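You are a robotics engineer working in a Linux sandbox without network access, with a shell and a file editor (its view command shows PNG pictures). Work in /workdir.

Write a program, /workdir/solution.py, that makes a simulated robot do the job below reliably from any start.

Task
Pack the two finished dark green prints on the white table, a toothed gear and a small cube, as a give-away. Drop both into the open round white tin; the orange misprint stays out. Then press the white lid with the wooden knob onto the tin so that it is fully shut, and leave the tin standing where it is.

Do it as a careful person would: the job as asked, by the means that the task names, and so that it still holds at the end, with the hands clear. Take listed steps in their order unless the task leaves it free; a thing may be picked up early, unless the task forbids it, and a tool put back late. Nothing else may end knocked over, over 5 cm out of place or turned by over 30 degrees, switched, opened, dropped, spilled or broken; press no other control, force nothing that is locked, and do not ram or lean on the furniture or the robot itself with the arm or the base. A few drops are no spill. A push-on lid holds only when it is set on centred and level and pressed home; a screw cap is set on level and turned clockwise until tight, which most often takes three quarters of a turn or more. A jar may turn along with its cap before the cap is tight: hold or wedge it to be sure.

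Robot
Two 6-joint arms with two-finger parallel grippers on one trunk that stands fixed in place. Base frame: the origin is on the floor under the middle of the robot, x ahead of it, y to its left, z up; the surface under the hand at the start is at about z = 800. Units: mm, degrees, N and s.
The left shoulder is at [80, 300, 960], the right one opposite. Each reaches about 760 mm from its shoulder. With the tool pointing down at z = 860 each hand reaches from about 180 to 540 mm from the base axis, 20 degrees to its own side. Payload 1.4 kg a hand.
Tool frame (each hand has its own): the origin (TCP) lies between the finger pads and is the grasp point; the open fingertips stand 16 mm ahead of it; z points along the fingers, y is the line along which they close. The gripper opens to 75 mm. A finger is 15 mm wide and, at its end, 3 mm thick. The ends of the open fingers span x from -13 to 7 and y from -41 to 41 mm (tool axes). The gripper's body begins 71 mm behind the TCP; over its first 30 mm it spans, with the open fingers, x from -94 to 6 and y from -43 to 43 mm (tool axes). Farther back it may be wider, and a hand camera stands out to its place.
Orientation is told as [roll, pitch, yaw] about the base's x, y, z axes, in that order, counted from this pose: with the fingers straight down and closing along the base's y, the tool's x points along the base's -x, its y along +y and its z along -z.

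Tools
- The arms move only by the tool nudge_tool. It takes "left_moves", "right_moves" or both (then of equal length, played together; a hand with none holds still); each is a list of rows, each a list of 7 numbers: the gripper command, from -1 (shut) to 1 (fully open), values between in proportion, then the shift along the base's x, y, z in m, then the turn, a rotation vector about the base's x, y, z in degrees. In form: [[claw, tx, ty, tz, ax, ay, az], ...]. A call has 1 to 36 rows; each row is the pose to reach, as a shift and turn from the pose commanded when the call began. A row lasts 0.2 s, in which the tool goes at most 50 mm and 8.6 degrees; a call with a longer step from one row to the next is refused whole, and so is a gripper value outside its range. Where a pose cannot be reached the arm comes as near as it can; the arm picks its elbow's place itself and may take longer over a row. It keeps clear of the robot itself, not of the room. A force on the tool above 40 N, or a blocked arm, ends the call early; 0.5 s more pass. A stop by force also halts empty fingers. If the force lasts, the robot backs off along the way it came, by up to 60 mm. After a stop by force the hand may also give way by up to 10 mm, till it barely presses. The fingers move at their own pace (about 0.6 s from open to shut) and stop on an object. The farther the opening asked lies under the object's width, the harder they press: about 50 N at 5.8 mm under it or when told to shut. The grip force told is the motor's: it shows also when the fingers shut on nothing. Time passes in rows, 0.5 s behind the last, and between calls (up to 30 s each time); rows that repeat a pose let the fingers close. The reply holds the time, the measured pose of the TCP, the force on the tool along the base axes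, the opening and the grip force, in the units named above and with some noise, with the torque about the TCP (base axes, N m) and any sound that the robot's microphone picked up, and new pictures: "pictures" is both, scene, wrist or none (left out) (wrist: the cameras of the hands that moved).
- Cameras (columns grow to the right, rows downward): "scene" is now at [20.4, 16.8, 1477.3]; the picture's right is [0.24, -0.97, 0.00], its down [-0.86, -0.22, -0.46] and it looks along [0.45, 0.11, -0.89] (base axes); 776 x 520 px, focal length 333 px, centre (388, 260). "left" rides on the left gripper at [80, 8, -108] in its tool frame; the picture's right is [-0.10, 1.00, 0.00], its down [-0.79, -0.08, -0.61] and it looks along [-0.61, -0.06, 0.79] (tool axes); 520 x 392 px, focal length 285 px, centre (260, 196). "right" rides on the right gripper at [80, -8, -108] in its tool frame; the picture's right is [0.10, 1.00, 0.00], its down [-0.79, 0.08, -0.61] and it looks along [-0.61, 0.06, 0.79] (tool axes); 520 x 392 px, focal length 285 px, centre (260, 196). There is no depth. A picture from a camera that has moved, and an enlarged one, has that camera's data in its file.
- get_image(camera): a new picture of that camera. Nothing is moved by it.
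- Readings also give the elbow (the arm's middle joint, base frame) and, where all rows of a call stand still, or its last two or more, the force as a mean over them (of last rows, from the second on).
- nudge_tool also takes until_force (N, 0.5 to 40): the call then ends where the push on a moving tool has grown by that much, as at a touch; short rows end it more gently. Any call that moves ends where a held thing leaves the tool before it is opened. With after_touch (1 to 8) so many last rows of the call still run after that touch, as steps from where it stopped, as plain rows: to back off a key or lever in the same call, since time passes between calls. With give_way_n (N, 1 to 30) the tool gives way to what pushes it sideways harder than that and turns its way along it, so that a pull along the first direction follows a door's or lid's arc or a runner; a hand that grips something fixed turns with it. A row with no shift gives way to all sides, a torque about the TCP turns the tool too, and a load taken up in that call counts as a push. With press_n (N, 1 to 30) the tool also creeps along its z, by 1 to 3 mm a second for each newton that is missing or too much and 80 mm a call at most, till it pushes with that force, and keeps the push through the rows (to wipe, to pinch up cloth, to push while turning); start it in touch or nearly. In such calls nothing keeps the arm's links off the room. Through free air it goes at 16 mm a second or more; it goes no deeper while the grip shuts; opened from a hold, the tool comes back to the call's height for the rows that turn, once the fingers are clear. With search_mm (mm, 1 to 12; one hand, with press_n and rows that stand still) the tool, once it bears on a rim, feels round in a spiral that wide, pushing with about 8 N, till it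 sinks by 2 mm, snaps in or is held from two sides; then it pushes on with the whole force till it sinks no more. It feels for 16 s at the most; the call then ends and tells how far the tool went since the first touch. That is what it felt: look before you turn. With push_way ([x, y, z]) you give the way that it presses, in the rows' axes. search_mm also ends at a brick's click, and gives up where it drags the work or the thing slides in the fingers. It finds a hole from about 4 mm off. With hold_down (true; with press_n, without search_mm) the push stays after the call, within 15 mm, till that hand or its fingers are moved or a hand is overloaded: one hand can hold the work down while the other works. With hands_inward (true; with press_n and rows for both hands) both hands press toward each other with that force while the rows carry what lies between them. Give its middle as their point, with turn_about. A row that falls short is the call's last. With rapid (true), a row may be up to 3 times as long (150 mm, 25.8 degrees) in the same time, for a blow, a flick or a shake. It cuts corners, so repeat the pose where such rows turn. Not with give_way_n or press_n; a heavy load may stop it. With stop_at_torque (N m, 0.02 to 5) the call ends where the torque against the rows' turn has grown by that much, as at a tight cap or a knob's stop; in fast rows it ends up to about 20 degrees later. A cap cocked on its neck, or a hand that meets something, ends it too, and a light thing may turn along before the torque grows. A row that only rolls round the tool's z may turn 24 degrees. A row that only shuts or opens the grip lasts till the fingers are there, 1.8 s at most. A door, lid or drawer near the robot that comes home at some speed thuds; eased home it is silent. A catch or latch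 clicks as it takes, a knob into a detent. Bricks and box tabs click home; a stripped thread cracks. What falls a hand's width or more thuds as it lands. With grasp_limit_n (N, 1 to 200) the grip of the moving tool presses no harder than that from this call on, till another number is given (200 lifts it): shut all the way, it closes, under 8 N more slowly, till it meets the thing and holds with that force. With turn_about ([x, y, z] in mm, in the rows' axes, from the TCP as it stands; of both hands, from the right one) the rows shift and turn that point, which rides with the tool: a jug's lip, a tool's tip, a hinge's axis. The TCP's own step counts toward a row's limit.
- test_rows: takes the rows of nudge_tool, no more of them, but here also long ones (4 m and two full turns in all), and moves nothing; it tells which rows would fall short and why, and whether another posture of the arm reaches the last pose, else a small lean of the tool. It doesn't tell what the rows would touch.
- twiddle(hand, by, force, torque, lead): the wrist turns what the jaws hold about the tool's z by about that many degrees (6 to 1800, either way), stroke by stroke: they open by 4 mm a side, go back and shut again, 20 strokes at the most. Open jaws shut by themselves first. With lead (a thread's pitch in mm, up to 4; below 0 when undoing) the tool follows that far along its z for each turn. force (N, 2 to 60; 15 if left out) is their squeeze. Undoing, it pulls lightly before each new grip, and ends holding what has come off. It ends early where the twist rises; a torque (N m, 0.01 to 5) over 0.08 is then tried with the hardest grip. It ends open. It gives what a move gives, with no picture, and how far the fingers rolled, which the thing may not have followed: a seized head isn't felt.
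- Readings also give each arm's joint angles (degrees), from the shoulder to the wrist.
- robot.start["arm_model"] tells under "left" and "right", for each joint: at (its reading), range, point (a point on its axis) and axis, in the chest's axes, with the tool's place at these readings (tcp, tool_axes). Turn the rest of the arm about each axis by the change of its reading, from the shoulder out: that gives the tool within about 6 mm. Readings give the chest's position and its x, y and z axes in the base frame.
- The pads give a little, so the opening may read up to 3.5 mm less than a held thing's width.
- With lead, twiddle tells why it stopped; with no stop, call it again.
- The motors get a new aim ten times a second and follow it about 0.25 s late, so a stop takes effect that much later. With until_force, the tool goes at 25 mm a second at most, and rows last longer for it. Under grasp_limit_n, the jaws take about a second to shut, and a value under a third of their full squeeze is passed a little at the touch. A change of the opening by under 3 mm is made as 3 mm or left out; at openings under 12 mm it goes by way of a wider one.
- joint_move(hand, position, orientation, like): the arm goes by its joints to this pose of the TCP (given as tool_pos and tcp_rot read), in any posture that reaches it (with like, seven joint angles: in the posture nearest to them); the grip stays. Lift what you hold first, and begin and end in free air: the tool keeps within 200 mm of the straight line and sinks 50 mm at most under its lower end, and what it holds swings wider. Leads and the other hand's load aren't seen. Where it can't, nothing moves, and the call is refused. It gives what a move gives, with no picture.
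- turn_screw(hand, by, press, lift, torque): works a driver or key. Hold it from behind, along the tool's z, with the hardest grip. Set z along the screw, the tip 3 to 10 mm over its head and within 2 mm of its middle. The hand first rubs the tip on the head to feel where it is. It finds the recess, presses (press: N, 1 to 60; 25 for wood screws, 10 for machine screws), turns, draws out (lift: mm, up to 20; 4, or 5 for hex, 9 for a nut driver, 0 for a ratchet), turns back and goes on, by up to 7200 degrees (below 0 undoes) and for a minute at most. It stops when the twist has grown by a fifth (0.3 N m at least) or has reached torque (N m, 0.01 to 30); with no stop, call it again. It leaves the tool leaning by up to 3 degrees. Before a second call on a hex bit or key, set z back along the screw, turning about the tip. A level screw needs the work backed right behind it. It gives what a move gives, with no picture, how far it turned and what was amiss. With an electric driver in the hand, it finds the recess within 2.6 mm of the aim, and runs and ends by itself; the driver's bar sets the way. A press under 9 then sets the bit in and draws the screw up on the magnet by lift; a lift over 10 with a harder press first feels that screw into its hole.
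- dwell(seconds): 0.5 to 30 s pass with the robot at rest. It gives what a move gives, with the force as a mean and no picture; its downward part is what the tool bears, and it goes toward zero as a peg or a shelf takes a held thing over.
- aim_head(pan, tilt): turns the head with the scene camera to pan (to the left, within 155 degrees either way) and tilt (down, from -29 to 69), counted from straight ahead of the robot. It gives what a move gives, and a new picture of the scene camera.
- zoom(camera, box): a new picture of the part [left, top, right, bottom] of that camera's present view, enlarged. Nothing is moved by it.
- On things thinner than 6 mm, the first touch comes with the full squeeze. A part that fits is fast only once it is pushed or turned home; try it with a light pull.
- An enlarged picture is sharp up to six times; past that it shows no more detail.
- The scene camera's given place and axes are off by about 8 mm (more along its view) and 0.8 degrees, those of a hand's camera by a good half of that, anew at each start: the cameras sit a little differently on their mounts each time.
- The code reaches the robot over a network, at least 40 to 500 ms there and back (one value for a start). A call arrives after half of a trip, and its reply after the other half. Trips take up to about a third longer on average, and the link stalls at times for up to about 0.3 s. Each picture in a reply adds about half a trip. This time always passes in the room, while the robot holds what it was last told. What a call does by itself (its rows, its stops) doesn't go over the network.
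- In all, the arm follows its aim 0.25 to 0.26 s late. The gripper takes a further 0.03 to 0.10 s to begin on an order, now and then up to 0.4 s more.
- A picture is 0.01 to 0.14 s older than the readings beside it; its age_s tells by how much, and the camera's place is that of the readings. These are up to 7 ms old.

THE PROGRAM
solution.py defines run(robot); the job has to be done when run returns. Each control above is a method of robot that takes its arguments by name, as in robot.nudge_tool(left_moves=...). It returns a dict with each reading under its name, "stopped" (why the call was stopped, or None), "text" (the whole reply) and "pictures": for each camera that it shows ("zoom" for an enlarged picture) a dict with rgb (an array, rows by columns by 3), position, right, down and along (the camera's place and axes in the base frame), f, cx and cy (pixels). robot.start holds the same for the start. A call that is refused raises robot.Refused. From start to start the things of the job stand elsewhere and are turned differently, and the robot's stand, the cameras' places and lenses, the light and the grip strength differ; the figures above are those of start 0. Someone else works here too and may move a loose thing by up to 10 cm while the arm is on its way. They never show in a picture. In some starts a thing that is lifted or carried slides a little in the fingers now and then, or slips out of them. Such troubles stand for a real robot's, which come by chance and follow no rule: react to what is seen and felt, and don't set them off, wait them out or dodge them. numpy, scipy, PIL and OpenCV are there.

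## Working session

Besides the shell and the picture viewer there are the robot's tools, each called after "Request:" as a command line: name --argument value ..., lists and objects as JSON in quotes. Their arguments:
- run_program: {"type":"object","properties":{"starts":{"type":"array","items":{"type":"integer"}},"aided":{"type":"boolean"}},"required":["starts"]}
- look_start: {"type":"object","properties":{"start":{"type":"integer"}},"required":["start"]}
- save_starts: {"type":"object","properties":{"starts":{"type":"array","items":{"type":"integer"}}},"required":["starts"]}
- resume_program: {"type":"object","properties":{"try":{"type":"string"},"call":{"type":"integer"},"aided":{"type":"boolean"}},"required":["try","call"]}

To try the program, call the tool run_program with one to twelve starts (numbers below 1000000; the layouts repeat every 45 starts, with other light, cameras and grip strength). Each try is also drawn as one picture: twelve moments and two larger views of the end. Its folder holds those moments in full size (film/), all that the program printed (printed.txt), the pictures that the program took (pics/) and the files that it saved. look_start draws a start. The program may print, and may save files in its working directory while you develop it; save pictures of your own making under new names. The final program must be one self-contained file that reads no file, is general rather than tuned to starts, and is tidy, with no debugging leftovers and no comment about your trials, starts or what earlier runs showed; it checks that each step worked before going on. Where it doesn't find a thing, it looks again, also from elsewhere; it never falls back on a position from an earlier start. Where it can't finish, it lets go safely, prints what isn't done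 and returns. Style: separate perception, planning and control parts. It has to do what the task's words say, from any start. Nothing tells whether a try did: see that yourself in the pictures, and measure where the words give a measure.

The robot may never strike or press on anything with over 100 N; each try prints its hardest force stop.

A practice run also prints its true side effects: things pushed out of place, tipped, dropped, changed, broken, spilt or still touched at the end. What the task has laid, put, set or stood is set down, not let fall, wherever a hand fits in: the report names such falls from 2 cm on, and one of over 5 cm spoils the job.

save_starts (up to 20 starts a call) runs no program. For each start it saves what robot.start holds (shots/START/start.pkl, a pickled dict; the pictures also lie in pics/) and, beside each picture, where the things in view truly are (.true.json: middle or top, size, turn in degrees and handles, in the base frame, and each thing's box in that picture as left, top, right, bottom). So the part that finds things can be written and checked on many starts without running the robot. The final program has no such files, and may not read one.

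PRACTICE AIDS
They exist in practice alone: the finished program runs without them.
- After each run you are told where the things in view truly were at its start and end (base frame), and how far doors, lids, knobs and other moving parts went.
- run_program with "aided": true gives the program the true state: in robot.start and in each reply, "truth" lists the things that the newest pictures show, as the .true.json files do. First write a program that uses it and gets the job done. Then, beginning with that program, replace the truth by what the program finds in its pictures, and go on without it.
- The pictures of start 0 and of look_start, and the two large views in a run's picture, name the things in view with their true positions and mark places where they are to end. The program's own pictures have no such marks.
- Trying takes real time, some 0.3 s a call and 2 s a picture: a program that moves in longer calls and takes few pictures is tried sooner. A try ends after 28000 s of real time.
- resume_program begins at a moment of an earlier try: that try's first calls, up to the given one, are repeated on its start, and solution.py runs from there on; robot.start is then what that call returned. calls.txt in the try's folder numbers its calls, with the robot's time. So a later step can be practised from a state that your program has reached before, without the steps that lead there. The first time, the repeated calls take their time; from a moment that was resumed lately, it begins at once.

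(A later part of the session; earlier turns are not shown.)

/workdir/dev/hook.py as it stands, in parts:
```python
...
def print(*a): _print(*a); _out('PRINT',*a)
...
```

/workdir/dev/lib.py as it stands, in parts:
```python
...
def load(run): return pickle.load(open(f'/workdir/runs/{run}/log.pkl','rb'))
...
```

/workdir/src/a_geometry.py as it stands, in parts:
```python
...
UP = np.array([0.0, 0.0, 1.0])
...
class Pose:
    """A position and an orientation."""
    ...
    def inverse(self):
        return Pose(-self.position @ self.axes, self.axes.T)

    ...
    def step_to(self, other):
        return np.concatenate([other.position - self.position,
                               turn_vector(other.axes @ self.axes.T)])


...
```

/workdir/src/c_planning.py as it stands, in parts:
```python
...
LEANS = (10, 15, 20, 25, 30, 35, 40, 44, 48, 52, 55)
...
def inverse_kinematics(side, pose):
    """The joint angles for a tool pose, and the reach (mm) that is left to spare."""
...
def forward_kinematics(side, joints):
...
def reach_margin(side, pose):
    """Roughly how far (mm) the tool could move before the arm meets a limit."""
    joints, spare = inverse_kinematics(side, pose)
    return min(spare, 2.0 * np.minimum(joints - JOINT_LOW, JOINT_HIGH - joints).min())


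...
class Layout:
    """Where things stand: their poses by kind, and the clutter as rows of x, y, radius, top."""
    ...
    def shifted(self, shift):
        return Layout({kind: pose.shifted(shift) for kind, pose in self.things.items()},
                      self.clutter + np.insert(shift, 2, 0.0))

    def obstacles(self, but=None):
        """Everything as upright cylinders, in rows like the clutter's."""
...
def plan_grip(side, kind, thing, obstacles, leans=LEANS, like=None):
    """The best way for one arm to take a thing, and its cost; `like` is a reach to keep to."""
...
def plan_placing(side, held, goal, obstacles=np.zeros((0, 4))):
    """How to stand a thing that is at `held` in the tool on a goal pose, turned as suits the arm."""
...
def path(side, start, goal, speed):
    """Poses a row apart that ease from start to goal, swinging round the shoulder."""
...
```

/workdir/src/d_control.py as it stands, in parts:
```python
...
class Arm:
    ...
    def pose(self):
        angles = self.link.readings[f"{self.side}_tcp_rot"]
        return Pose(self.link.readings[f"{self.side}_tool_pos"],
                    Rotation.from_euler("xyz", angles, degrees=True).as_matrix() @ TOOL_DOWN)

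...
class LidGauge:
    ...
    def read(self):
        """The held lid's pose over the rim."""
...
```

```bash
cd /workdir; cat dev/lib.py | head -70; cat > /tmp/q.py <<'E'
import pickle,sys,numpy as np
sys.path.insert(0,'/workdir')
np.set_printoptions(suppress=True,precision=1,linewidth=200)
L=pickle.load(open('runs/014_start1016/log.pkl','rb'))
n=0
for e in L:
    if e['type']=='call':
        n+=1
        if 61<=n<=65:
            print(n,e['control'],len(list(e['args'].values())[0]) , e['reply']['text'][:1200] if n in(63,64) else '')
            if n in (63,64): print(np.array(list(e['args'].values())[0])*[1,1000,1000,1000,1,1,1])
    if e['type']=='move' and 60<=n<=69: print('   ',n,e['side'],'j0',e['j0'],'l0',e['l0'],'goal',e['goal'],'j1',e['j1'])
E
python3 /tmp/q.py
```

```text
import sys,json,pickle,glob,os,time
exec(open('/workdir/src/a_geometry.py').read()+open('/workdir/src/b_perception.py').read())
np.set_printoptions(suppress=True,precision=2,linewidth=170)
def toolpose(r,h): return Pose(r[h+'_tool_pos'],Rotation.from_euler('xyz',r[h+'_tcp_rot'],degrees=True).as_matrix()@TOOL_DOWN)
def draw(pic,view,shape,pose,im=None,k=2,col=(255,0,0)):
    if im is None:
        im=cv2.resize(pic['rgb'],None,fx=k,fy=k,interpolation=cv2.INTER_CUBIC)
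        hid=cv2.resize(view.hidden,None,fx=k,fy=k,interpolation=cv2.INTER_NEAREST)>0
        im[hid,2]=np.minimum(im[hid,2].astype(int)+50,255)
    for part in shape:
        P,n=outline(view,part,pose)
        for u in view.project(P): cv2.circle(im,tuple(int(x) for x in np.clip(u*k,-9999,9999)),1,col,-1)
    return im
def tune(cases,make,theta,sig,rounds=4,reach=4.0,first=None):
    """cases: [view, prior, spread, pose]"""
    theta=np.array(theta,float); th0=theta.copy(); sig=np.array(sig,float)
    for it in range(rounds):
        H=np.diag(1/sig**2); g=-(theta-th0)/sig**2; sups=[]
        shape=make(theta)
        for c in cases:
            view,prior,spread,pose=c[:4]; spread=np.array(spread,float)
            s=fit(view,'x',prior,spread,pose,reach=(first if first and it==0 else reach),shape=shape); c[3]=pose=s.pose; sups.append(s.support)
            if s.support<0.25: continue
            sc=view.scale(pose.position); tol=max(.8,.35*sc)*1.5
            mv,off,w=edge_constraints(view,shape,pose,int(max(3,2*sc)))
            m=w*np.exp(-.5*(off/tol)**2); k=m.argmax(1); r=off[np.arange(len(k)),k]; m=m.max(1)/tol**2
            B=[]
            for j in range(len(theta)):
                t=theta.copy(); t[j]+=.02; col=[]
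                for a,b in zip(shape,make(t)):
                    P,n=outline(view,a,pose); uv=view.project(P); ok=view.shows(uv)
                    col.append(((view.project(outline(view,b,pose)[0])-uv)*n).sum(1)[ok]/.02)
                B.append(np.concatenate(col))
            B=np.clip(np.array(B).T,-50*sc,50*sc); A=mv*spread; dr=prior.step_to(pose)/spread
            Haa=A.T@(A*m[:,None])+np.eye(6); Hab=A.T@(B*m[:,None]); ga=A.T@(m*r)-dr
            K=np.linalg.solve(Haa,Hab); H+=B.T@(B*m[:,None])-Hab.T@K; g+=B.T@(m*r)-K.T@ga
        theta+=np.linalg.solve(H,g)
        print(it,theta,'+-',np.sqrt(np.diag(np.linalg.inv(H))),'sup',np.percentile(sups,[0,10,50,90]))
    return theta
NAMES={'gear':'printed gear','cube':'test block','tin':'gift tin','lid':'lid'}
def unpack(p): return {**p,'rgb':cv2.imdecode(p['rgb'],1)}
def load(run): return pickle.load(open(f'/workdir/runs/{run}/log.pkl','rb'))
def truepose(truth,kind):
    t=truth.get(NAMES[kind])
    return t and Pose([*t['centre'][:2],t['foot_top_z'][0]],turn(UP*t['yaw']))
def sights(pattern,kinds):
    for d in sorted(glob.glob('/workdir/runs/'+pattern)):
        run=os.path.basename(d)
        if not os.path.exists(d+'/log.pkl'): continue
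        n=0; zs=[]
        for e in load(run):
            if e['type']=='call':
                n+=1
                if 'zoom' in e['reply']['pictures']: last=e; zs.append(e)
            if e['type']=='sight' and e['kind'] in kinds:
                last=zs[-1] if 'f' not in e else [z for z in zs if z['reply']['pictures']['zoom']['f']==e['f']][-1]
                pic=unpack(last['reply']['pictures']['zoom']); v=View(pic); v.pose=Pose(*e['cam']); v.hidden=cv2.imdecode(e['hidden'],0)
                yield dict(run=run,n=n,pic=pic,view=v,kind=e['kind'],prior=Pose(*e['prior']),spread=np.array(e['spread']),seen=e['seen'] and Pose(*e['seen'][:2]),support=e['seen'] and e['seen'][2],true=truepose(last['truth'],e['kind'].split('_')[0]),call=last,side=last['args']['camera'])
def crop(im,view,point,r,k=2,size=260):
    c=view.project(point)*k; h=r*view.scale(point)*k
    M=np.array([[size/2/h,0,size/2-c[0]*size/2/h],[0,size/2/h,size/2-c[1]*size/2/h]])
    return cv2.warpAffine(im,M,(size,size),flags=cv2.INTER_LINEAR)
def sheet(ims,cols,out,labels=None):
    ims=[i.copy() for i in ims]
    for i,l in zip(ims,labels or []): cv2.putText(i,l,(3,13),0,0.42,(0,0,255),1)
    while len(ims)%cols: ims.append(np.zeros_like(ims[0]))
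    cv2.imwrite(out,np.vstack([np.hstack(ims[i:i+cols]) for i in range(0,len(ims),cols)])[...,::-1])
61 nudge_tool 5 
    61 right j0 [  8.9  54.9  36.8 -22.8   2.    0.5] l0 [-0.4  0.4 -0.1  0.1  0.4  0.1] goal [  8.8  55.7  40.2 -26.8   2.2   0.4] j1 [  8.7  55.8  39.6 -26.2   2.3   0.3]
62 nudge_tool 5 
63 nudge_tool 14 time: 108.8
left_tool_pos: [320.3, 418.8, 951.6]
left_tcp_rot: [0.1, -15.5, 19.4]
left_contact_force: [2.6, 0.2, -0.4]
left_torque: [-0.03, -0.05, 0.05]
left_gripper_width: 30.0
left_gripper_force: 0.0
left_joint angles: [-24.5, -1.3, 0.0, 111.7, 54.2, 88.8, -4.9]
left_elbow: [73.0, 306.1, 1224.0]
right_tool_pos: [585.5, -213.1, 920.8]
right_tcp_rot: [2.0, -19.9, 9.4]
right_contact_force: [6.9, 0.3, 1.4]
right_torque: [0.04, 0.03, -0.03]
right_gripper_width: 19.8
right_gripper_force: 51.7
right_joint angles: [8.8, 61.3, 0.0, 25.2, 73.7, 87.8, -0.6]
right_elbow: [309.0, -262.0, 1087.0]
right joints allow a turn about the tool's z of: [120.0, -120.0]
chest position: [-0.1, -0.1, 959.9]
chest axes: [[1.0, 0.0, 0.0], [0.0, 1.0, 0.0], [0.0, 0.0, 1.0]]
head pan, tilt: [0.0, 55.1]
[[-1.   0.  -0.   5.1 -0.  -0.   0. ]
 [-1.   3.7  0.5 17.4  0.1 -1.1  0. ]
 [-1.   3.5  0.4 23.4 -0.  -1.1  0.1]
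 [-1.   3.3  0.3 31.3 -0.2 -1.2  0.1]
 [-1.   3.1  0.5 40.6 -0.2 -1.3  0.2]
 [-1.   2.8  0.7 50.9 -0.3 -1.3  0.3]
 [-1.   1.9  0.9 57.5 -0.4 -1.   0.5]
 [-1.   0.9  1.  60.9 -0.6 -0.3  0.5]
 [-1.   0.8  1.3 70.3 -0.6 -0.3  0.6]
 [-1.   0.7  1.5 78.1 -0.6 -0.4  0.6]
 [-1.   0.6  1.7 84.1 -0.6 -0.4  0.6]
 [-1.   0.6  1.8 87.9 -0.7 -0.4  0.7]
 [-1.   0.5  1.8 89.1 -0.7 -0.4  0.7]
 [-1.   0.5  1.8 89.1 -0.7 -0.4  0.7]]
    63 right j0 [  8.7  56.3  39.3 -26.    2.6   0.2] l0 [-0.3  0.   1.2 -0.8  0.  -0.1] goal [ 8.8 59.3 13.6 -3.7  2.2  0.4] j1 [ 8.7 61.2 11.6 -2.7  2.2  0.6]
64 nudge_tool 11 time: 111.6
left_tool_pos: [320.3, 418.8, 951.6]
left_tcp_rot: [0.1, -15.5, 19.5]
left_contact_force: [2.8, 0.0, -0.4]
left_torque: [0.0, -0.03, 0.02]
left_gripper_width: 30.0
left_gripper_force: 0.1
left_joint angles: [-24.5, -1.3, 0.0, 111.7, 54.2, 88.8, -4.9]
left_elbow: [73.0, 306.1, 1224.0]
right_tool_pos: [460.9, -75.3, 933.9]
right_tcp_rot: [0.1, -22.1, 29.3]
right_contact_force: [-2.4, -1.3, -4.4]
right_torque: [-0.03, 0.04, 0.03]
right_gripper_width: 19.8
right_gripper_force: 52.0
right_joint angles: [29.2, 31.5, 0.0, 75.0, 51.4, 89.9, -0.1]
right_elbow: [198.0, -223.0, 1185.2]
right joints allow a turn about the tool's z of: [120.0, -120.0]
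chest position: [-0.1, -0.1, 959.9]
chest axes: [[1.0, 0.0, 0.0], [0.0, 1.0, 0.0], [0.0, 0.0, 1.0]]
head pan, tilt: [0.0, 55.1]
[[  -1.    -1.9    4.7    2.6    0.    -0.4    0.5]
 [  -1.    -8.9   16.8    4.5    0.    -0.8    1.7]
 [  -1.   -20.2   35.     7.5    0.    -1.3    3.8]
 [  -1.   -35.3   56.9   11.3   -0.    -2.1    6.4]
 [  -1.   -53.1   79.7   15.5   -0.1   -2.9    9.4]
 [  -1.   -71.9  101.1   19.7   -0.    -3.7   12.4]
 [  -1.   -89.6  119.1   23.5    0.1   -4.4   15. ]
 [  -1.  -104.1  132.5   26.5    0.1   -5.    17.2]
 [  -1.  -113.7  140.7   28.4    0.2   -5.4   18.5]
 [  -1.  -117.   143.4   29.1    0.2   -5.5   19. ]
 [  -1.  -117.   143.4   29.1    0.2   -5.5   19. ]]
    64 right j0 [ 8.7 61.2 11.6 -2.7  2.2  0.6] l0 [ 0.1 -0.4  0.4 -0.2 -0.2  0. ] goal [ 29.3  31.1  59.2 -25.1   0.1   0. ] j1 [ 29.2  31.5  61.2 -24.8   0.1   0.1]
65 nudge_tool 24 
    65 left j0 [ 24.5  -1.3  97.9 -22.1  -1.2  -4.8] l0 [ 0.3 -0.6  0.4  0.4 -0.2 -0.1] goal [-18.3 -11.8 112.2 -54.2 -31.6 -28.7] j1 [-18.  -12.1 111.9 -53.8 -31.8 -29. ]
    69 right j0 [ 29.3  31.4  60.4 -24.9   0.1   0. ] l0 [ 0.2 -0.8 -0.4 -0.3 -0.2 -0.3] goal [ 36.1  35.1  59.5 -25.4   0.1  -7.3] j1 [ 36.1  34.7  59.5 -25.5  -0.   -7. ]
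```

View /workdir/runs/014_start1016/film/08_117s.png

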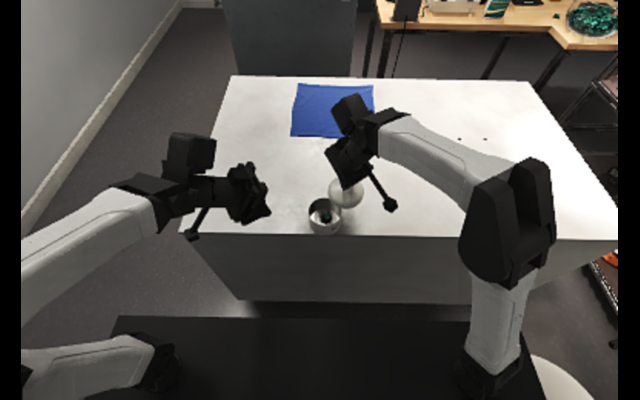

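```bash
cd /workdir; cat > dev/misses.py <<'E'
import pickle,sys,glob,numpy as np
sys.path.insert(0,'/workdir')
import importlib
src=''.join(open(f'/workdir/src/{f}').read()+'\n' for f in ('a_geometry.py','b_perception.py','c_planning.py'))
exec(src)
np.set_printoptions(suppress=True,precision=1,linewidth=200)
rows=[]
for d in sorted(glob.glob('/workdir/runs/'+sys.argv[1])):
    try: L=pickle.load(open(d+'/log.pkl','rb'))
    except Exception: continue
    n=0
    for e in L:
        if e['type']=='call': n+=1; st=e['stack']
        if e['type']=='move':
            g=forward_kinematics(e['side'],e['goal']); r=forward_kinematics(e['side'],e['j1'])
            m=r.step_to(g)
            rows.append((np.linalg.norm(m[:3]),d.split('/')[-1],n,st[3:5],e['j0'][2],e['goal'][2],m))
rows.sort(key=lambda r:-r[0])
for r in rows[:int(sys.argv[2])]: print('%.1f'%r[0],r[1],r[2],r[3],'elbow %.0f -> %.0f'%r[4:6],r[6])
a=np.array([(min(r[4],r[5]),r[0]) for r in rows])
for lo,hi in ((0,15),(15,20),(20,25),(25,30),(30,40),(40,60),(60,90),(90,170)):
    k=(a[:,0]>=lo)&(a[:,0]<hi)
    if k.any(): print(lo,hi,k.sum(),np.percentile(a[k,1],[50,90,100]))
E
python3 dev/misses.py '01[1234]*' 25
```

```text
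17.8 014_start1016 64 ['cover', 'step'] elbow 12 -> 59 [ 8.2  5.5 14.8  1.4 -2.4  0. ]
13.9 013_start104 45 ['drop', 'step'] elbow 36 -> 42 [ 1.3 -0.1 13.8 -1.  -1.5  0.3]
11.2 012_start43 57 ['take', 'step'] elbow 34 -> 30 [ 0.9 -0.4 11.2 -0.9 -0.8  0. ]
10.7 013_start111 12 ['take', 'step'] elbow 52 -> 55 [ 3.9  1.3  9.9 -0.  -1.1 -0. ]
10.6 012_start13 37 ['rise', 'park'] elbow 24 -> 33 [ 1.   0.2 10.6 -0.3 -0.8  0.1]
10.5 014_start1017 32 ['take', 'step'] elbow 37 -> 39 [ 3.8  0.3  9.7 -0.2 -1.5 -0.2]
10.4 012_start16 39 ['take', 'step'] elbow 37 -> 41 [ 1.8 -1.1 10.2 -0.3 -0.7 -0. ]
10.4 012_start0 37 ['settle', 'take'] elbow 50 -> 50 [-5.   0.1 -9.1  0.3  1.4 -0.3]
10.3 012_start0 36 ['settle', 'take'] elbow 47 -> 50 [ 2.3  0.7 10.  -0.1 -0.9 -0.2]
9.9 013_start104 36 ['settle', 'take'] elbow 47 -> 49 [ 3.   0.2  9.4 -0.2 -1.1  0.3]
9.9 012_start33 57 ['take', 'step'] elbow 48 -> 45 [ 1.1 -1.4  9.7 -0.9 -0.6  0. ]
9.0 012_start14 37 ['settle', 'take'] elbow 52 -> 54 [ 1.4 -0.7  8.9 -0.2 -0.3  0. ]
8.9 012_start43 38 ['drop', 'step'] elbow 50 -> 47 [-3.6  0.8 -8.1  0.1  0.9  0.1]
8.7 012_start13 38 ['park', 'survey'] elbow 33 -> 98 [-0.9  2.  -8.4 -0.5  1.4  0.3]
8.5 012_start14 45 ['drop', 'step'] elbow 37 -> 42 [ 1.9 -0.9  8.3 -0.3 -0.7  0.2]
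8.5 012_start0 33 ['take', 'step'] elbow 42 -> 45 [ 3.4 -0.2  7.8 -0.2 -1.1  0. ]
8.3 012_start14 20 ['drop', 'step'] elbow 33 -> 39 [ 1.4  0.1  8.1  0.4 -0.7 -0.1]
8.2 014_start1026 32 ['take', 'step'] elbow 34 -> 39 [ 3.2 -0.6  7.5 -0.3 -1.   0. ]
8.2 014_start1021 38 ['settle', 'take'] elbow 56 -> 57 [ 2.4 -0.6  7.8  0.  -0.5  0. ]
8.2 014_start1016 63 ['take', 'step'] elbow 39 -> 14 [-0.4  0.5  8.1  0.2 -0.9 -0.2]
7.9 013_start101 38 ['take', 'step'] elbow 42 -> 42 [ 0.9 -0.2  7.8  0.2 -0.7  0.2]
7.9 012_start3 43 ['drop', 'step'] elbow 49 -> 41 [-0.1 -1.1 -7.8 -0.2  0.7 -0.1]
7.7 012_start43 25 ['drop', 'step'] elbow 44 -> 38 [ 0.4 -1.3  7.6 -0.1 -0.4 -0.1]
7.6 012_start3 12 ['take', 'step'] elbow 42 -> 50 [ 1.   1.5  7.4  0.5 -0.5 -0.3]
7.5 012_start3 33 ['take', 'step'] elbow 32 -> 42 [ 1.3  0.4  7.4  0.3 -1.1  0. ]
0 15 6 [ 5.4 13.  17.8]
15 20 2 [5.8 6.8 7. ]
20 25 23 [ 2.2  5.6 10.6]
25 30 18 [1.7 4.  6.4]
30 40 267 [ 2.6  5.4 13.9]
40 60 591 [ 2.3  4.9 10.7]
60 90 582 [1.7 3.  5.8]
90 170 332 [1.7 2.8 5.2]
```

```bash
cd /workdir; cat dev/t_plan.py; cat > /tmp/q.py <<'E'
import numpy as np
src=''.join(open(f'/workdir/src/{f}').read()+'\n' for f in ('a_geometry.py','b_perception.py','c_planning.py'))
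exec(src)
np.set_printoptions(suppress=True,precision=1,linewidth=200)
for x,z in ((577.6,800),(586.6,795.5)):
  lid=Pose((x,-208.7,z)); tin=Pose((466.2,-64.3,800)); lay=Layout({'lid':lid,'tin':tin},[])
  for lean in LEANS:
    g,c=plan_grip('right','lid',lid,lay.obstacles(but='lid'),(lean,))
    if g:
        r,o=plan_placing('right',g.pose.inverse()@lid,tin.shifted(UP*60))
        print(lean,round(c,1),round(o,1),round(reach_margin('right',g.pose)),round(reach_margin('right',g.hover)),inverse_kinematics('right',g.hover)[0])
E
python3 /tmp/q.py
```

```text
exec(open('dev/lib.py').read()); exec(open('src/c_planning.py').read())
N={'printed gear':'gear','test block':'cube','gift tin':'tin','lid':'lid'}
def layout(s):
    T=json.load(open(f'shots/{s}/pics/000_scene.true.json'))['things']
    return Layout({N[t['name']]:Pose((*t['centre'][:2],800),turn(UP*t['yaw'])) for t in T if t['name'] in N},[(*t['centre'][:2],17,816) for t in T if t['name'].startswith('mis')])
if __name__=='__main__':
  for s in range(45):
    L=layout(s); t0=time.time(); o=f'{s:2d}'
    for k in('gear','cube'):
        g=plan_taking(k,L)
        if g is None: o+=f' | {k} NONE'; continue
        d,_=plan_drop(g.side,L.things['tin'],40 if k=='gear' else 30,48 if k=='gear' else 36,L.obstacles('tin'))
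        o+=f" | {k} {g.side[0]} {g.heading-bearing(g.side,L.things[k].position):.0f} {g.lean} m{reach_margin(g.side,g.pose):.0f} drop {d and d.lean} {d and round(860-d.pose.apply(LOW_CORNER)[2])}"
        del L.things[k]
    g=plan_taking('lid',L); rim=L.things['tin'].shifted(UP*60); r,c=plan_placing(g.side,g.pose.inverse()@L.things['lid'],rim)
    o+=f" | lid {g.side[0]} {g.lean} "
    if r:
        w='left' if g.side=='right' else 'right'; P=plan_watch(w,rim.position,r.heading); e=rim.position-P.apply(HAND_CAMERA)
        o+=f"m{reach_margin(g.side,r.pose):.0f} watch d{np.linalg.norm(e):.0f} el{np.degrees(np.arcsin(-e[2]/np.linalg.norm(e))):.0f} cross {abs(np.degrees(np.arctan2(e[1],e[0]))-r.heading):.0f}"
    print(o,f'{time.time()-t0:.1f}s')
20 13.1 0.0 37 9 [10.  54.8 21.9 -6.8  0.  -0. ]
25 1.2 0.0 60 35 [ 10.   43.9  42.7 -21.6   0.   -0. ]
30 2.5 0.0 82 62 [ 10.   36.5  56.6 -33.    0.    0. ]
35 3.8 0.0 104 88 [ 10.   30.5  68.  -43.4   0.    0. ]
40 5.0 0.0 125 115 [ 10.   25.4  77.9 -53.3   0.    0. ]
44 8.0 0.0 142 136 [ 10.   21.9  85.1 -61.    0.    0. ]
48 11.0 0.0 137 138 [ 10.   18.9  91.8 -68.6   0.    0. ]
52 14.0 0.0 128 126 [ 10.   16.3  98.  -76.3   0.    0. ]
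55 16.2 0.0 121 117 [ 10.   14.7 102.5 -82.2   0.    0. ]
25 2.3 0.0 52 28 [  9.8  46.8  37.6 -19.4   0.   -0. ]
30 2.5 0.0 74 54 [  9.8  38.7  53.  -31.6   0.    0. ]
35 3.8 0.0 96 81 [  9.8  32.3  65.  -42.4   0.    0. ]
40 5.0 0.0 118 108 [  9.8  27.1  75.4 -52.5   0.    0. ]
44 8.0 0.0 134 129 [  9.8  23.5  82.8 -60.3   0.   -0. ]
48 11.0 0.0 142 143 [  9.8  20.4  89.7 -68.1   0.    0. ]
52 14.0 0.0 133 130 [  9.8  17.7  96.1 -75.8   0.    0. ]
55 16.2 0.0 126 121 [  9.8  16.1 100.7 -81.7   0.   -0. ]
```

```bash
cd /workdir; grep -H "PRINT Trying\|PRINT Not\|PRINT The\|MOVED" runs/01[1234]*/out.txt | cut -c6-200 | grep -v "MOVED \(printed\|test\)" | head -40; echo; grep -h "MOVED \(printed\|test\)" runs/01[1234]*/out.txt | cut -c1-120 | head -30; echo; python3 - <<'E'
import glob,re,numpy as np
v=[]
for f in glob.glob('runs/01[1234]*/out.txt'):
    for l in open(f):
        m=re.search(r'sight (\w+) sup.*step \[([^\]]*)\]',l)
        if m: s=np.array(m[2].split(),float); v.append((np.hypot(*s[:2]),s[2],m[1],f,l[:4]))
v.sort(reverse=True)
for x in v[:14]: print(x)
E
```

```text
011_start0/out.txt:PRINT Trying again: the lid is not where it was.
011_start0/out.txt:PRINT Trying again: the lid is not where it was.
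011_start0/out.txt:PRINT Trying again: the lid is not where it was.
011_start0/out.txt:PRINT Trying again: the lid is not where it was.
011_start0/out.txt:PRINT Trying again: the lid is not where it was.
011_start0/out.txt:PRINT Trying again: the lid is not where it was.
011_start0/out.txt:PRINT Trying again: the lid is not where it was.
011_start0/out.txt:PRINT Trying again: the lid is not where it was.
011_start0/out.txt:PRINT Trying again: the lid is not where it was.
011_start0/out.txt:PRINT Trying again: the tin is not where it was.
011_start0/out.txt:PRINT Trying again: the tin is not where it was.
011_start0/out.txt:PRINT Trying again: the tin is not where it was.
011_start0/out.txt:PRINT Not done: the tin is not shut.
011_start2/out.txt:PRINT Trying again: the lid is not where it was.
012_start13/out.txt:PRINT Trying again: the cube is not where it was.
012_start13/out.txt:PRINT Trying again: the tin is not where it was.
012_start5/out.txt:PRINT Trying again: the cube is not where it was.
013_start105/out.txt:PRINT Trying again: the gear is not in the fingers.
013_start105/out.txt:  MOVED gift tin [480.0, 95.0, 830.0] [485.0, 102.0, 830.0] tilt 0
013_start105/out.txt:  MOVED lid [481.0, 96.0, 868.0] [485.0, 102.0, 868.0] tilt 0

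  MOVED printed gear [391.0, 54.0, 815.0] [392.0, 53.0, 809.0] tilt 0
  MOVED printed gear [441.0, 40.0, 815.0] [440.0, 39.0, 809.0] tilt 0
  MOVED test block [438.0, 42.0, 831.0] [435.0, 45.0, 825.0] tilt 0
  MOVED printed gear [648.0, -49.0, 821.0] [641.0, -53.0, 809.0] tilt 0
  MOVED printed gear [640.0, -53.0, 809.0] [639.0, -47.0, 809.0] tilt 0
  MOVED test block [647.0, -75.0, 839.0] [644.0, -75.0, 819.0] tilt 30
  MOVED test block [480.0, 92.0, 831.0] [478.0, 96.0, 825.0] tilt 0
  MOVED printed gear [482.0, 92.0, 810.0] [486.0, 98.0, 809.0] tilt 0
  MOVED test block [478.0, 97.0, 825.0] [482.0, 103.0, 825.0] tilt 0
  MOVED test block [402.0, 94.0, 833.0] [404.0, 98.0, 825.0] tilt 0
  MOVED printed gear [390.0, -24.0, 817.0] [390.0, -24.0, 809.0] tilt 0
  MOVED test block [388.0, -24.0, 832.0] [392.0, -22.0, 825.0] tilt 0
  MOVED printed gear [406.0, -11.0, 818.0] [403.0, -15.0, 809.0] tilt 0
  MOVED test block [400.0, -10.0, 830.0] [396.0, -7.0, 825.0] tilt 0
  MOVED test block [475.0, -24.0, 835.0] [475.0, -26.0, 825.0] tilt 0
  MOVED test block [364.0, 75.0, 831.0] [358.0, 76.0, 825.0] tilt 0
  MOVED printed gear [362.0, -140.0, 816.0] [363.0, -140.0, 809.0] tilt 0
  MOVED test block [359.0, -131.0, 833.0] [351.0, -133.0, 825.0] tilt 0
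  MOVED printed gear [553.0, 16.0, 818.0] [554.0, 15.0, 809.0] tilt 0
  MOVED printed gear [457.0, 26.0, 816.0] [457.0, 24.0, 809.0] tilt 0
  MOVED test block [452.0, 29.0, 830.0] [446.0, 31.0, 825.0] tilt 0

(np.float64(82.56003875968082), np.float64(27.3), 'tin', 'runs/012_start13/out.txt', '#74 ')
(np.float64(58.00215513237418), np.float64(-4.2), 'tin', 'runs/014_start1016/out.txt', '#66 ')
(np.float64(39.1184099881373), np.float64(56.3), 'tin', 'runs/014_start1024/out.txt', '#60 ')
(np.float64(35.580050590183255), np.float64(10.7), 'gear', 'runs/014_start1029/out.txt', '#11 ')
(np.float64(32.20248437620924), np.float64(-5.0), 'cube', 'runs/012_start43/out.txt', '#31 ')
(np.float64(31.100643080167973), np.float64(6.6), 'lid', 'runs/012_start8/out.txt', '#52 ')
(np.float64(30.84623153644542), np.float64(-4.8), 'cube', 'runs/012_start8/out.txt', '#31 ')
(np.float64(30.15990716166083), np.float64(14.5), 'lid', 'runs/013_start105/out.txt', '#73 ')
(np.float64(27.005925275761246), np.float64(-8.8), 'tin', 'runs/012_start3/out.txt', '#65 ')
(np.float64(26.853118999475647), np.float64(-0.7), 'gear', 'runs/012_start43/out.txt', '#11 ')
(np.float64(26.36152499382386), np.float64(6.4), 'lid', 'runs/014_start1021/out.txt', '#60 ')
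(np.float64(26.158363863208265), np.float64(6.6), 'lid', 'runs/012_start30/out.txt', '#57 ')
(np.float64(25.521951336055793), np.float64(-0.1), 'gear', 'runs/012_start8/out.txt', '#11 ')
(np.float64(25.004999500099974), np.float64(3.3), 'lid', 'runs/013_start110/out.txt', '#53 ')
```

```bash
cd /workdir; sed -n 5,40p runs/013_start105/out.txt | cut -c1-200; grep -i -h "slip\|someone\|moved by" runs/*/printed.txt | sort | uniq -c | head
```

```text
#8 survey {'cube': (array([508.3, 248.1]), array([-0.7,  2.1])), 'tin': (array([481.3, 101.3]), array([-1.7,  4.3])), 'gear': (array([396.2, 200.6]), array([0.2, 3.6])), 'lid': (array([ 434.1, -152. ]
PLAN gear ('left', -16, 20) true [396. 197. 800.]
  #9 take left d 235 at [391.7 203.1 901.1] miss [ 1.3 -1.6  0.8  0.1 -0.3 -0.5] F [-3.5, 1.1, -0.9] w 75.1
#10 mount left None
#11 sight gear sup 0.69 vis 1.00 pos [399.6 190.2 811.8] step [  3.4 -10.3  11.8  -3.1  -3.2  -1.6] tilt [-3.2 -3.1] err [ 3.6 -6.8 11.8]
  #12 take left d 10 at [390.4 192.4 900.8] miss [1.7 1.1 1.2 0.2 0.1 0.2] F [1.3, 0.5, 0.4] w 52.2
  #13 settle left d 53 at [393.3 193.6 846.9] miss [ 1.2 -1.   1.1 -0.1 -0.3 -0. ] F [-0.3, -0.7, 1.4] w 52.2
#14 sight gear sup 0.74 vis 1.00 pos [395.1 194.6 812.2] step [-4.5  4.4  0.4 -0.1  0.4  5. ] tilt [-2.9 -3. ] err [-0.9 -2.4 12.2]
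  #15 settle left d 5 at [392.  196.7 847.9] miss [-1.9  0.2  0.5 -0.   0.1 -0.1] F [2.8, -1.4, -0.9] w 52.2
#16 sight gear sup 0.76 vis 1.00 pos [395.6 194.9 813.1] step [ 0.5  0.3  0.9 -0.   0.2  0.8] tilt [-3.  -2.8] err [-0.4 -2.1 13.1]
  #17 settle left d 15 at [390.2 197.5 830.4] miss [ 1.1 -0.6  2.4  0.  -0.3  0.2] F [0.2, -0.2, 2.2] w 52.2
  #18 settle left d 3 at [390.1 197.  831.4] miss [ 1.2 -0.1  1.4 -0.2 -0.2  0.1] F [1.5, 0.3, -1.0] w 52.2
PRINT Trying again: the gear is not in the fingers.
  #20 rise left d 63 at [391.6 196.9 901.2] miss [-0.9  0.4 -1.6  0.1  0.2 -0. ] F [-0.5, -0.1, -2.1] w 0.0
  #21 park left d 239 at [320.6 418.1 951.2] miss [-0.6  1.9 -1.2 -0.2  0.1  0.2] F [0.5, -0.7, -0.9] w 0.0
#24 survey {'cube': (array([508.3, 248.1]), array([-0.7,  2.1])), 'tin': (array([481.4, 101.3]), array([-1.6,  4.3])), 'gear': (array([400.1, 200.5]), array([0.1, 3.5])), 'lid': (array([ 433.9, -152.1
PLAN gear ('left', -16, 20) true [400. 197. 800.]
  #25 take left d 235 at [396.1 202.8 902. ] miss [ 0.7 -1.3 -0.1  0.2 -0.3 -0.4] F [-3.0, 1.9, -0.1] w 75.1
#26 mount left [-2.9 -4.   4.5 -0.   0.   0.4]
#27 sight gear sup 0.71 vis 1.00 pos [404.7 187.8 806. ] step [  4.6 -12.7   6.   -2.4  -3.5   1.7] tilt [-2.3 -3.5] err [ 4.7 -9.2  6. ]
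  #28 take left d 12 at [396.1 189.8 901.4] miss [ 0.6  1.   0.6 -0.1  0.1  0.3] F [1.2, -0.6, 0.2] w 52.2
  #29 settle left d 59 at [399.8 190.  841.7] miss [-0.3 -0.2  0.5  0.  -0.   0. ] F [1.2, -0.9, 2.1] w 52.2
#30 sight gear sup 0.76 vis 1.00 pos [399.8 190.7 806.1] step [-4.9  2.9  0.  -0.6  0.5  4.4] tilt [-2.6 -3.2] err [-0.2 -6.3  6.1]
  #31 settle left d 6 at [394.2 192.9 840.9] miss [ 0.5 -0.   1.3 -0.1 -0.1  0. ] F [3.0, -2.7, -1.2] w 52.2
#32 sight gear sup 0.75 vis 1.00 pos [400.1 191.6 807.2] step [ 0.4  0.9  1.1  0.3 -0.2 -2.8] tilt [-2.5 -3.2] err [ 0.1 -5.4  7.2]
  #33 settle left d 14 at [395.3 193.2 827.1] miss [ 0.4  0.2 -0.2 -0.1 -0.3  0.2] F [1.0, -0.7, 2.2] w 52.2
#34 shut gear 31.4 true [400. 196. 800.]
  #35 take left d 75 at [391.9 194.3 900.3] miss [ 0.6  0.3  1.7 -0.   0.   0.2] F [-0.4, -1.1, -2.1] w 31.4
  #36 drop left d 135 at [481.7  92.7 905.9] miss [-1.3  0.1 -1.5  0.1  0.3 -0. ] F [-6.4, 4.4, -0.8] w 31.4
#37 sight tin sup 0.74 vis 0.78 pos [487.  83. 803.] step [ 5.6 -9.4 -4.2 -2.4 -3.1 -1.4] tilt [-2.4 -3. ] err [  4. -14.   3.]
  #38 drop left d 7 at [482.   87.7 902.2] miss [-0.5 -1.4  2.3 -0.4 -0.4  0.2] F [11.1, -4.6, 0.2] w 31.4
#39 sight tin sup 0.74 vis 0.73 pos [486.3  82.8 805. ] step [-0.7 -0.1  2.  -0.3  0.2  1.3] tilt [-2.7 -2.9] err [  3.3 -14.2   5. ]
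  #40 settle left d 5 at [477.5  90.  904.1] miss [ 0.2 -0.6  0.3 -0.  -0.   0. ] F [5.0, -2.9, 0.4] w 31.4
  #41 settle left d 68 at [479.   87.6 836.5] miss [ 1.4  0.3 -0.7  0.1  0.1 -0. ] F [-1.8, 0.2, 1.2] w 31.4
  #43 drop left d 68 at [479.   90.  904.3] miss [-1.3 -0.6  0.1 -0.1  0.1  0.2] F [1.5, -0.2, -1.1] w 40.3
  #44 rise left d 35 at [477.8  90.7 938.2] miss [-0.2  0.1  1.1 -0.  -0.1 -0. ] F [0.3, 0.0, -2.9] w 40.3
```

```bash
cd /workdir; sed -n '/PLAN lid/,$p' runs/014_start1021/out.txt | grep -v "fit \|above \[" | cut -c1-170; for d in runs/014_*; do echo $d $(grep -c GAUGE $d/out.txt) $(tail -1 $d/calls.txt); done
```

```text
PLAN lid ('right', 10, 20) true None
  #58 take right d 265 at [ 493.4 -221.4  929.6] miss [-0.6 -0.1 -0.7 -0.1 -0.1  0.1] F [-4.6, -1.0, -0.8] w 74.9
#59 mount right [ 0.7 -1.6 -0.5 -0.2  0.1 -0.5] 0.65
#60 sight lid sup 0.59 vis 0.83 pos [ 498.1 -194.6  806.4] step [ 1.8 26.3  6.4  4.6 -3.5 -2.7] tilt [ 4.5 -3.6] 
  #61 take right d 22 at [ 489.  -199.9  928.4] miss [-1.2 -0.4  0.5  0.2 -0.6  0. ] F [5.9, 0.6, -0.5] w 46.0
  #62 settle right d 53 at [ 489.2 -199.   871.3] miss [ 1.4 -0.3  4.  -0.2 -0.2 -0.1] F [0.0, 0.2, 1.6] w 46.0
  #63 settle right d 4 at [ 488.4 -199.3  872.2] miss [ 2.2 -0.   3.1 -0.1 -0.4 -0.1] F [-1.4, -0.9, -1.6] w 46.0
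  #64 settle right d 4 at [ 491.5 -199.5  876.7] miss [-0.9  0.2 -1.4  0.2  0.  -0. ] F [-1.7, 0.0, -1.2] w 46.0
#65 sight lid sup 0.61 vis 0.98 pos [ 492.  -197.7  807. ] step [-6.1 -3.1  0.6 -0.1  0.7  0.3] tilt [ 4.5 -2.9] 
  #66 settle right d 7 at [ 483.9 -203.5  874.9] miss [ 1.4  1.1  1.1  0.2 -0.2 -0.1] F [4.5, 0.8, -0.3] w 46.0
#67 sight lid sup 0.66 vis 0.98 pos [ 492.5 -200.1  807.4] step [ 0.5 -2.4  0.4  0.1  0.1 -0.3] tilt [ 4.6 -2.8] 
  #68 settle right d 21 at [ 486.5 -205.2  853.8] miss [ 0.4  0.7  0.1 -0.1 -0.  -0.3] F [-0.6, 0.5, 1.0] w 46.0
#69 shut lid 19.4 true None
  #70 take right d 75 at [ 482.7 -205.5  924.9] miss [ 0.9 -0.2  4.   0.2 -0.7 -0.1] F [0.1, -0.3, -3.6] w 19.4
  #71 cover right d 145 at [ 364.7 -130.1  961.2] miss [ 0.1  2.1 -1.9 -0.4  0.5 -0.1] F [3.1, 1.4, 0.4] w 19.4
  #72 cover left d 349 at [274.   78.4 995.5] miss [-0.2 -2.1 -1.5 -0.1  0.1 -0.5] F [2.9, -0.4, 2.5] w 30.0
#73 sight tin sup 0.86 vis 1.00 pos [ 362.4 -148.9  810.8] step [ -5.5 -23.3   3.4  -1.5   0.3  -0.2] tilt [-1.5  0.3] 
   side  [ 7.85 -6.48 44.43] t[-6.2 -1.8]
#75 GAUGE [ 9.16 -9.65 43.69] t[-6.2 -1.8] 
  #76 centre_lid right d 29 at [ 357.  -127.4  933.3] miss [-0.1  1.3 -0.2  0.2  0.2  0. ] F [1.0, 1.0, -0.4] w 19.4
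  #77 come_down miss [-0.1 -3.7 -6.7 -0.8  0.7 -0.2] elbow 96
  #78 come_down miss [ 1.2  1.   1.7 -0.2 -0.2 -0.3] elbow 97
   side  [-1.87  0.01  7.61] t[-0.   0.1]
#80 GAUGE [-2.88  2.55  8.49] t[-0.   0.1] 
  #81 come_down miss [-0.4 -0.2 -2.3  0.   0.1 -0.1] elbow 97
   side  [ 1.46 -2.56  7.38] t[ 0.1 -0.2]
#83 GAUGE [ 0.56 -0.34  8.13] t[ 0.1 -0.2] 
  #84 sink 15.1 moved [ 1.6  0.3 -8.9  0.3 -0.1 -0.1]  tin None
  #85 cover right d 20 at [ 360.8 -128.8  937.7] miss [-0.3 -0.4  0.6  0.2  0.1  0.2] F [0.1, -0.3, -3.4] w 19.4
   side  [ 3.4  -1.68 17.89] t[-0.6  0.3]
#87 GAUGE [ 3.04 -0.81 18.16] t[-0.6  0.3] 
  #88 centre_lid right d 9 at [ 356.8 -127.2  930.2] miss [ 0.7 -1.4 -0.7 -0.1 -0.  -0. ] F [3.2, 0.9, 1.2] w 19.4
  #89 come_down miss [ 0.3 -2.6 -7.1 -0.9  1.2 -0.7] elbow 98
  #90 come_down miss [-0.1 -0.1  0.5 -0.  -0.1  0. ] elbow 98
   side  [ 0.22 -0.89  4.78] t[0.4 0.4]
#92 GAUGE [-0.66  1.31  5.54] t[0.4 0.4] 
  #93 come_down miss [ 0.9  0.5  0.1 -0.1  0.   0.2] elbow 98
  #94 come_down miss [-0.9  0.4 -0.7  0.1 -0.1 -0.3] elbow 98
   side  [ 1.64 -2.03  6.3 ] t[-0.1  0.1]
#96 GAUGE [ 1.36 -1.33  6.54] t[-0.1  0.1] 
  #97 come_down miss [ 0.2 -1.2  0.7  0.1  0.1  0.1] elbow 98
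  #98 come_down miss [ 0.1  1.  -0.2 -0.1 -0.2  0. ] elbow 98
   side  [ 0.51 -2.38  5.72] t[0.1 0.2]
#100 GAUGE [ 0.23 -1.69  5.96] t[0.1 0.2] 
  #101 come_down miss [-0.7  0.5 -0.9  0.2 -0.   0.3] elbow 98
  #102 come_down miss [ 0.8 -1.6  0.7  0.  -0.  -0.1] elbow 98
   side  [-0.72  1.23  5.06] t[-0.1 -0.1]
#104 GAUGE [-0.72  1.23  5.06] t[-0.1 -0.1] 
  #105 come_down miss [-0.4 -0.   0.2 -0.3  0.2 -0.2] elbow 98
   side  [0.41 0.14 5.66] t[ 0.2 -0.1]
#107 GAUGE [-0.14  1.49  6.12] t[ 0.2 -0.1] 
  #108 come_down miss [ 0.5  0.4  0.3  0.1 -0.1  0.2] elbow 98
  #109 come_down miss [-0.4 -0.2 -1.9 -0.1  0.1 -0.2] elbow 98
   side  [ 0.83 -0.84  7.47] t[ 0.  -0.1]
#111 GAUGE [ 0.83 -0.84  7.47] t[ 0.  -0.1] 
  #112 come_down miss [0.2 0.5 1.5 0.2 0.1 0.1] elbow 98
   side  [ 0.52 -1.63  4.37] t[-0.1 -0.1]
#114 GAUGE [-0.55  1.01  5.29] t[-0.1 -0.1] 
  #115 sink 12.3 moved [  1.    0.4 -11.7   0.   -0.   -0.1]  tin None
  #116 sink 7.0 moved [-0.6 -0.2 -6.5  0.   0.   0. ]  tin None
  #117 bear 2 True miss [ 0.8 -1.2  0.2  0.2 -0.  -0.2] F [1.1, -0.6, 4.0] lid None None tin None
  #118 bear 3 True miss [ 0.2  0.2  0.7  0.1 -0.  -0.1] F [-0.4, -0.5, 4.4] lid None None tin None
  #119 bear 4 True miss [ 0.9 -0.8  0.9  0.3 -0.1 -0.2] F [0.4, -0.9, 4.2] lid None None tin None
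  #120 bear 5 True miss [ 0.9 -0.5  1.2  0.3 -0.1 -0.2] F [-0.7, -1.0, 6.1] lid None None tin None
  !! call 121 ['heard: snap'] None
  #121 bear 6 True miss [ 1.2  0.2  2.2  0.4 -0.3 -0.2] F [-2.5, -1.1, 5.1] lid None None tin None
  #122 bear 0.7 True miss [-0.2 -1.3 -0.7 -0.   0.1 -0.1] F [0.6, -0.9, 3.2] lid None None tin None
  #124 rise right d 35 at [ 355.6 -129.1  940.1] miss [-0.3  1.  -0.3  0.1 -0.  -0.3] F [0.4, 0.3, -2.4] w 30.4
   side  [  1.23  -3.11 -15.89] t[1.5 0.2]
HOME True 
  #126 park left d 348 at [321.8 419.  949.5] miss [-1.8  1.   0.5  0.3 -0.2  0.3] F [-2.4, -1.6, -1.2] w 30.0
  #127 park right d 293 at [ 320.8 -418.4  949.6] miss [-0.8 -1.6  0.4  0.1  0.1 -0.7] F [1.0, -0.3, -0.4] w 30.4
PRINT Both prints are packed and the tin is shut.
runs/014_start1016 5 96 172.3 s nudge_tool
runs/014_start1017 3 80 172.8 s nudge_tool
runs/014_start1018 4 85 166.0 s nudge_tool
runs/014_start1019 4 87 155.5 s nudge_tool
runs/014_start1021 11 127 262.0 s nudge_tool
runs/014_start1024 3 81 170.1 s nudge_tool
runs/014_start1025 4 86 167.4 s nudge_tool
runs/014_start1026 3 85 156.9 s nudge_tool
runs/014_start1027 4 85 169.3 s nudge_tool
runs/014_start1028 3 86 166.0 s nudge_tool
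runs/014_start1029 6 97 186.2 s nudge_tool
runs/014_start1030 3 84 153.2 s nudge_tool
```

```bash
cd /workdir; cat dev/gstat.py; cat > /tmp/q.py <<'E'
import glob,re,numpy as np
np.set_printoptions(suppress=True,precision=2,linewidth=200)
vec=lambda s:np.array(s.split(),float)
res={'cur':[],'fill':[],'avg':[],'side':[]}; flag=[]
for f in sorted(glob.glob('runs/01[23]*/out.txt')):
    hist=[]; side=None; above=False
    for l in open(f):
        m=re.search(r'^   side  \[([^\]]*)\]',l)
        if m: side=vec(m[1]); above=False
        if l.startswith('   above'): above=True
        m=re.search(r'GAUGE \[([^\]]*)\].*true \[([^\]]*)\]',l)
        if m:
            g=vec(m[1]); t=vec(m[2])
            if g[2]>12: continue
            if above: hist.append(g-side)
            fill=g if above or not hist else side+np.mean(hist,0)
            avg=side+(np.mean(hist,0) if hist else 0)
            for k,v in (('cur',g),('fill',fill),('avg',avg),('side',side)): res[k].append(np.hypot(*(v-t)[:2]))
            flag.append((above,len(hist)))
flag=np.array(flag)
for k,v in res.items():
    v=np.array(v); print(k,len(v),np.sqrt((v**2).mean()),np.percentile(v,[50,90,100]),'noabove',(flag[:,0]==0).sum(),np.sqrt((v[flag[:,0]==0]**2).mean()))
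E
python3 /tmp/q.py
```

```text
exec(open('/workdir/dev/lib.py').read())
rows=[]
for d in sorted(glob.glob('runs/'+sys.argv[1])):
    if not os.path.exists(d+'/log.pkl'): continue
    tri=None; E=[]
    for e in load(os.path.basename(d)):
        if e['type']=='tri': tri=e['args']
        if e['type']=='gauge':
            T=e['truth']; t=np.array(T['lid']['centre'])-T['gift tin']['centre']-UP*52; p=Pose(*e['pose']); g=p.position+(p.axis-UP)*22
            if tri is not None and t[2]<20:
                s,sl,a,al=tri; h=sl*[1,1,0]/np.linalg.norm(sl[:2]); c=np.cross(h,UP); ac=np.cross(al,UP)/np.linalg.norm(al[:2]); s=s+(p.axis-UP)*22; a=a+(p.axis-UP)*22
                E.append([(g-t)@c,(g-t)@h,(g-t)[2],(s-t)@sl,(a-t)@ac,angle_between(p.axis,UP)-T['lid']['tilt']])
            elif t[2]<20: E.append([np.nan]*6)
            tri=None
    if E: print(d[5:],len(E),'noabove',np.isnan(np.array(E)[:,0]).sum(),np.nanmean(E,0)); rows+=E
print('cross, along, z, side depth, above lat, tilt'); print(np.nanmean(rows,0),np.nanstd(rows,0))
cur 81 0.8682400248437876 [0.7  1.34 2.12] noabove 4 1.1721667970045901
fill 81 0.8467526932090563 [0.69 1.24 2.12] noabove 4 0.7923067587746554
avg 81 1.0098943573475918 [0.75 1.7  2.33] noabove 4 0.7923067587746554
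side 81 2.010759637795541 [1.26 3.79 5.61] noabove 4 1.1721667970045901
```

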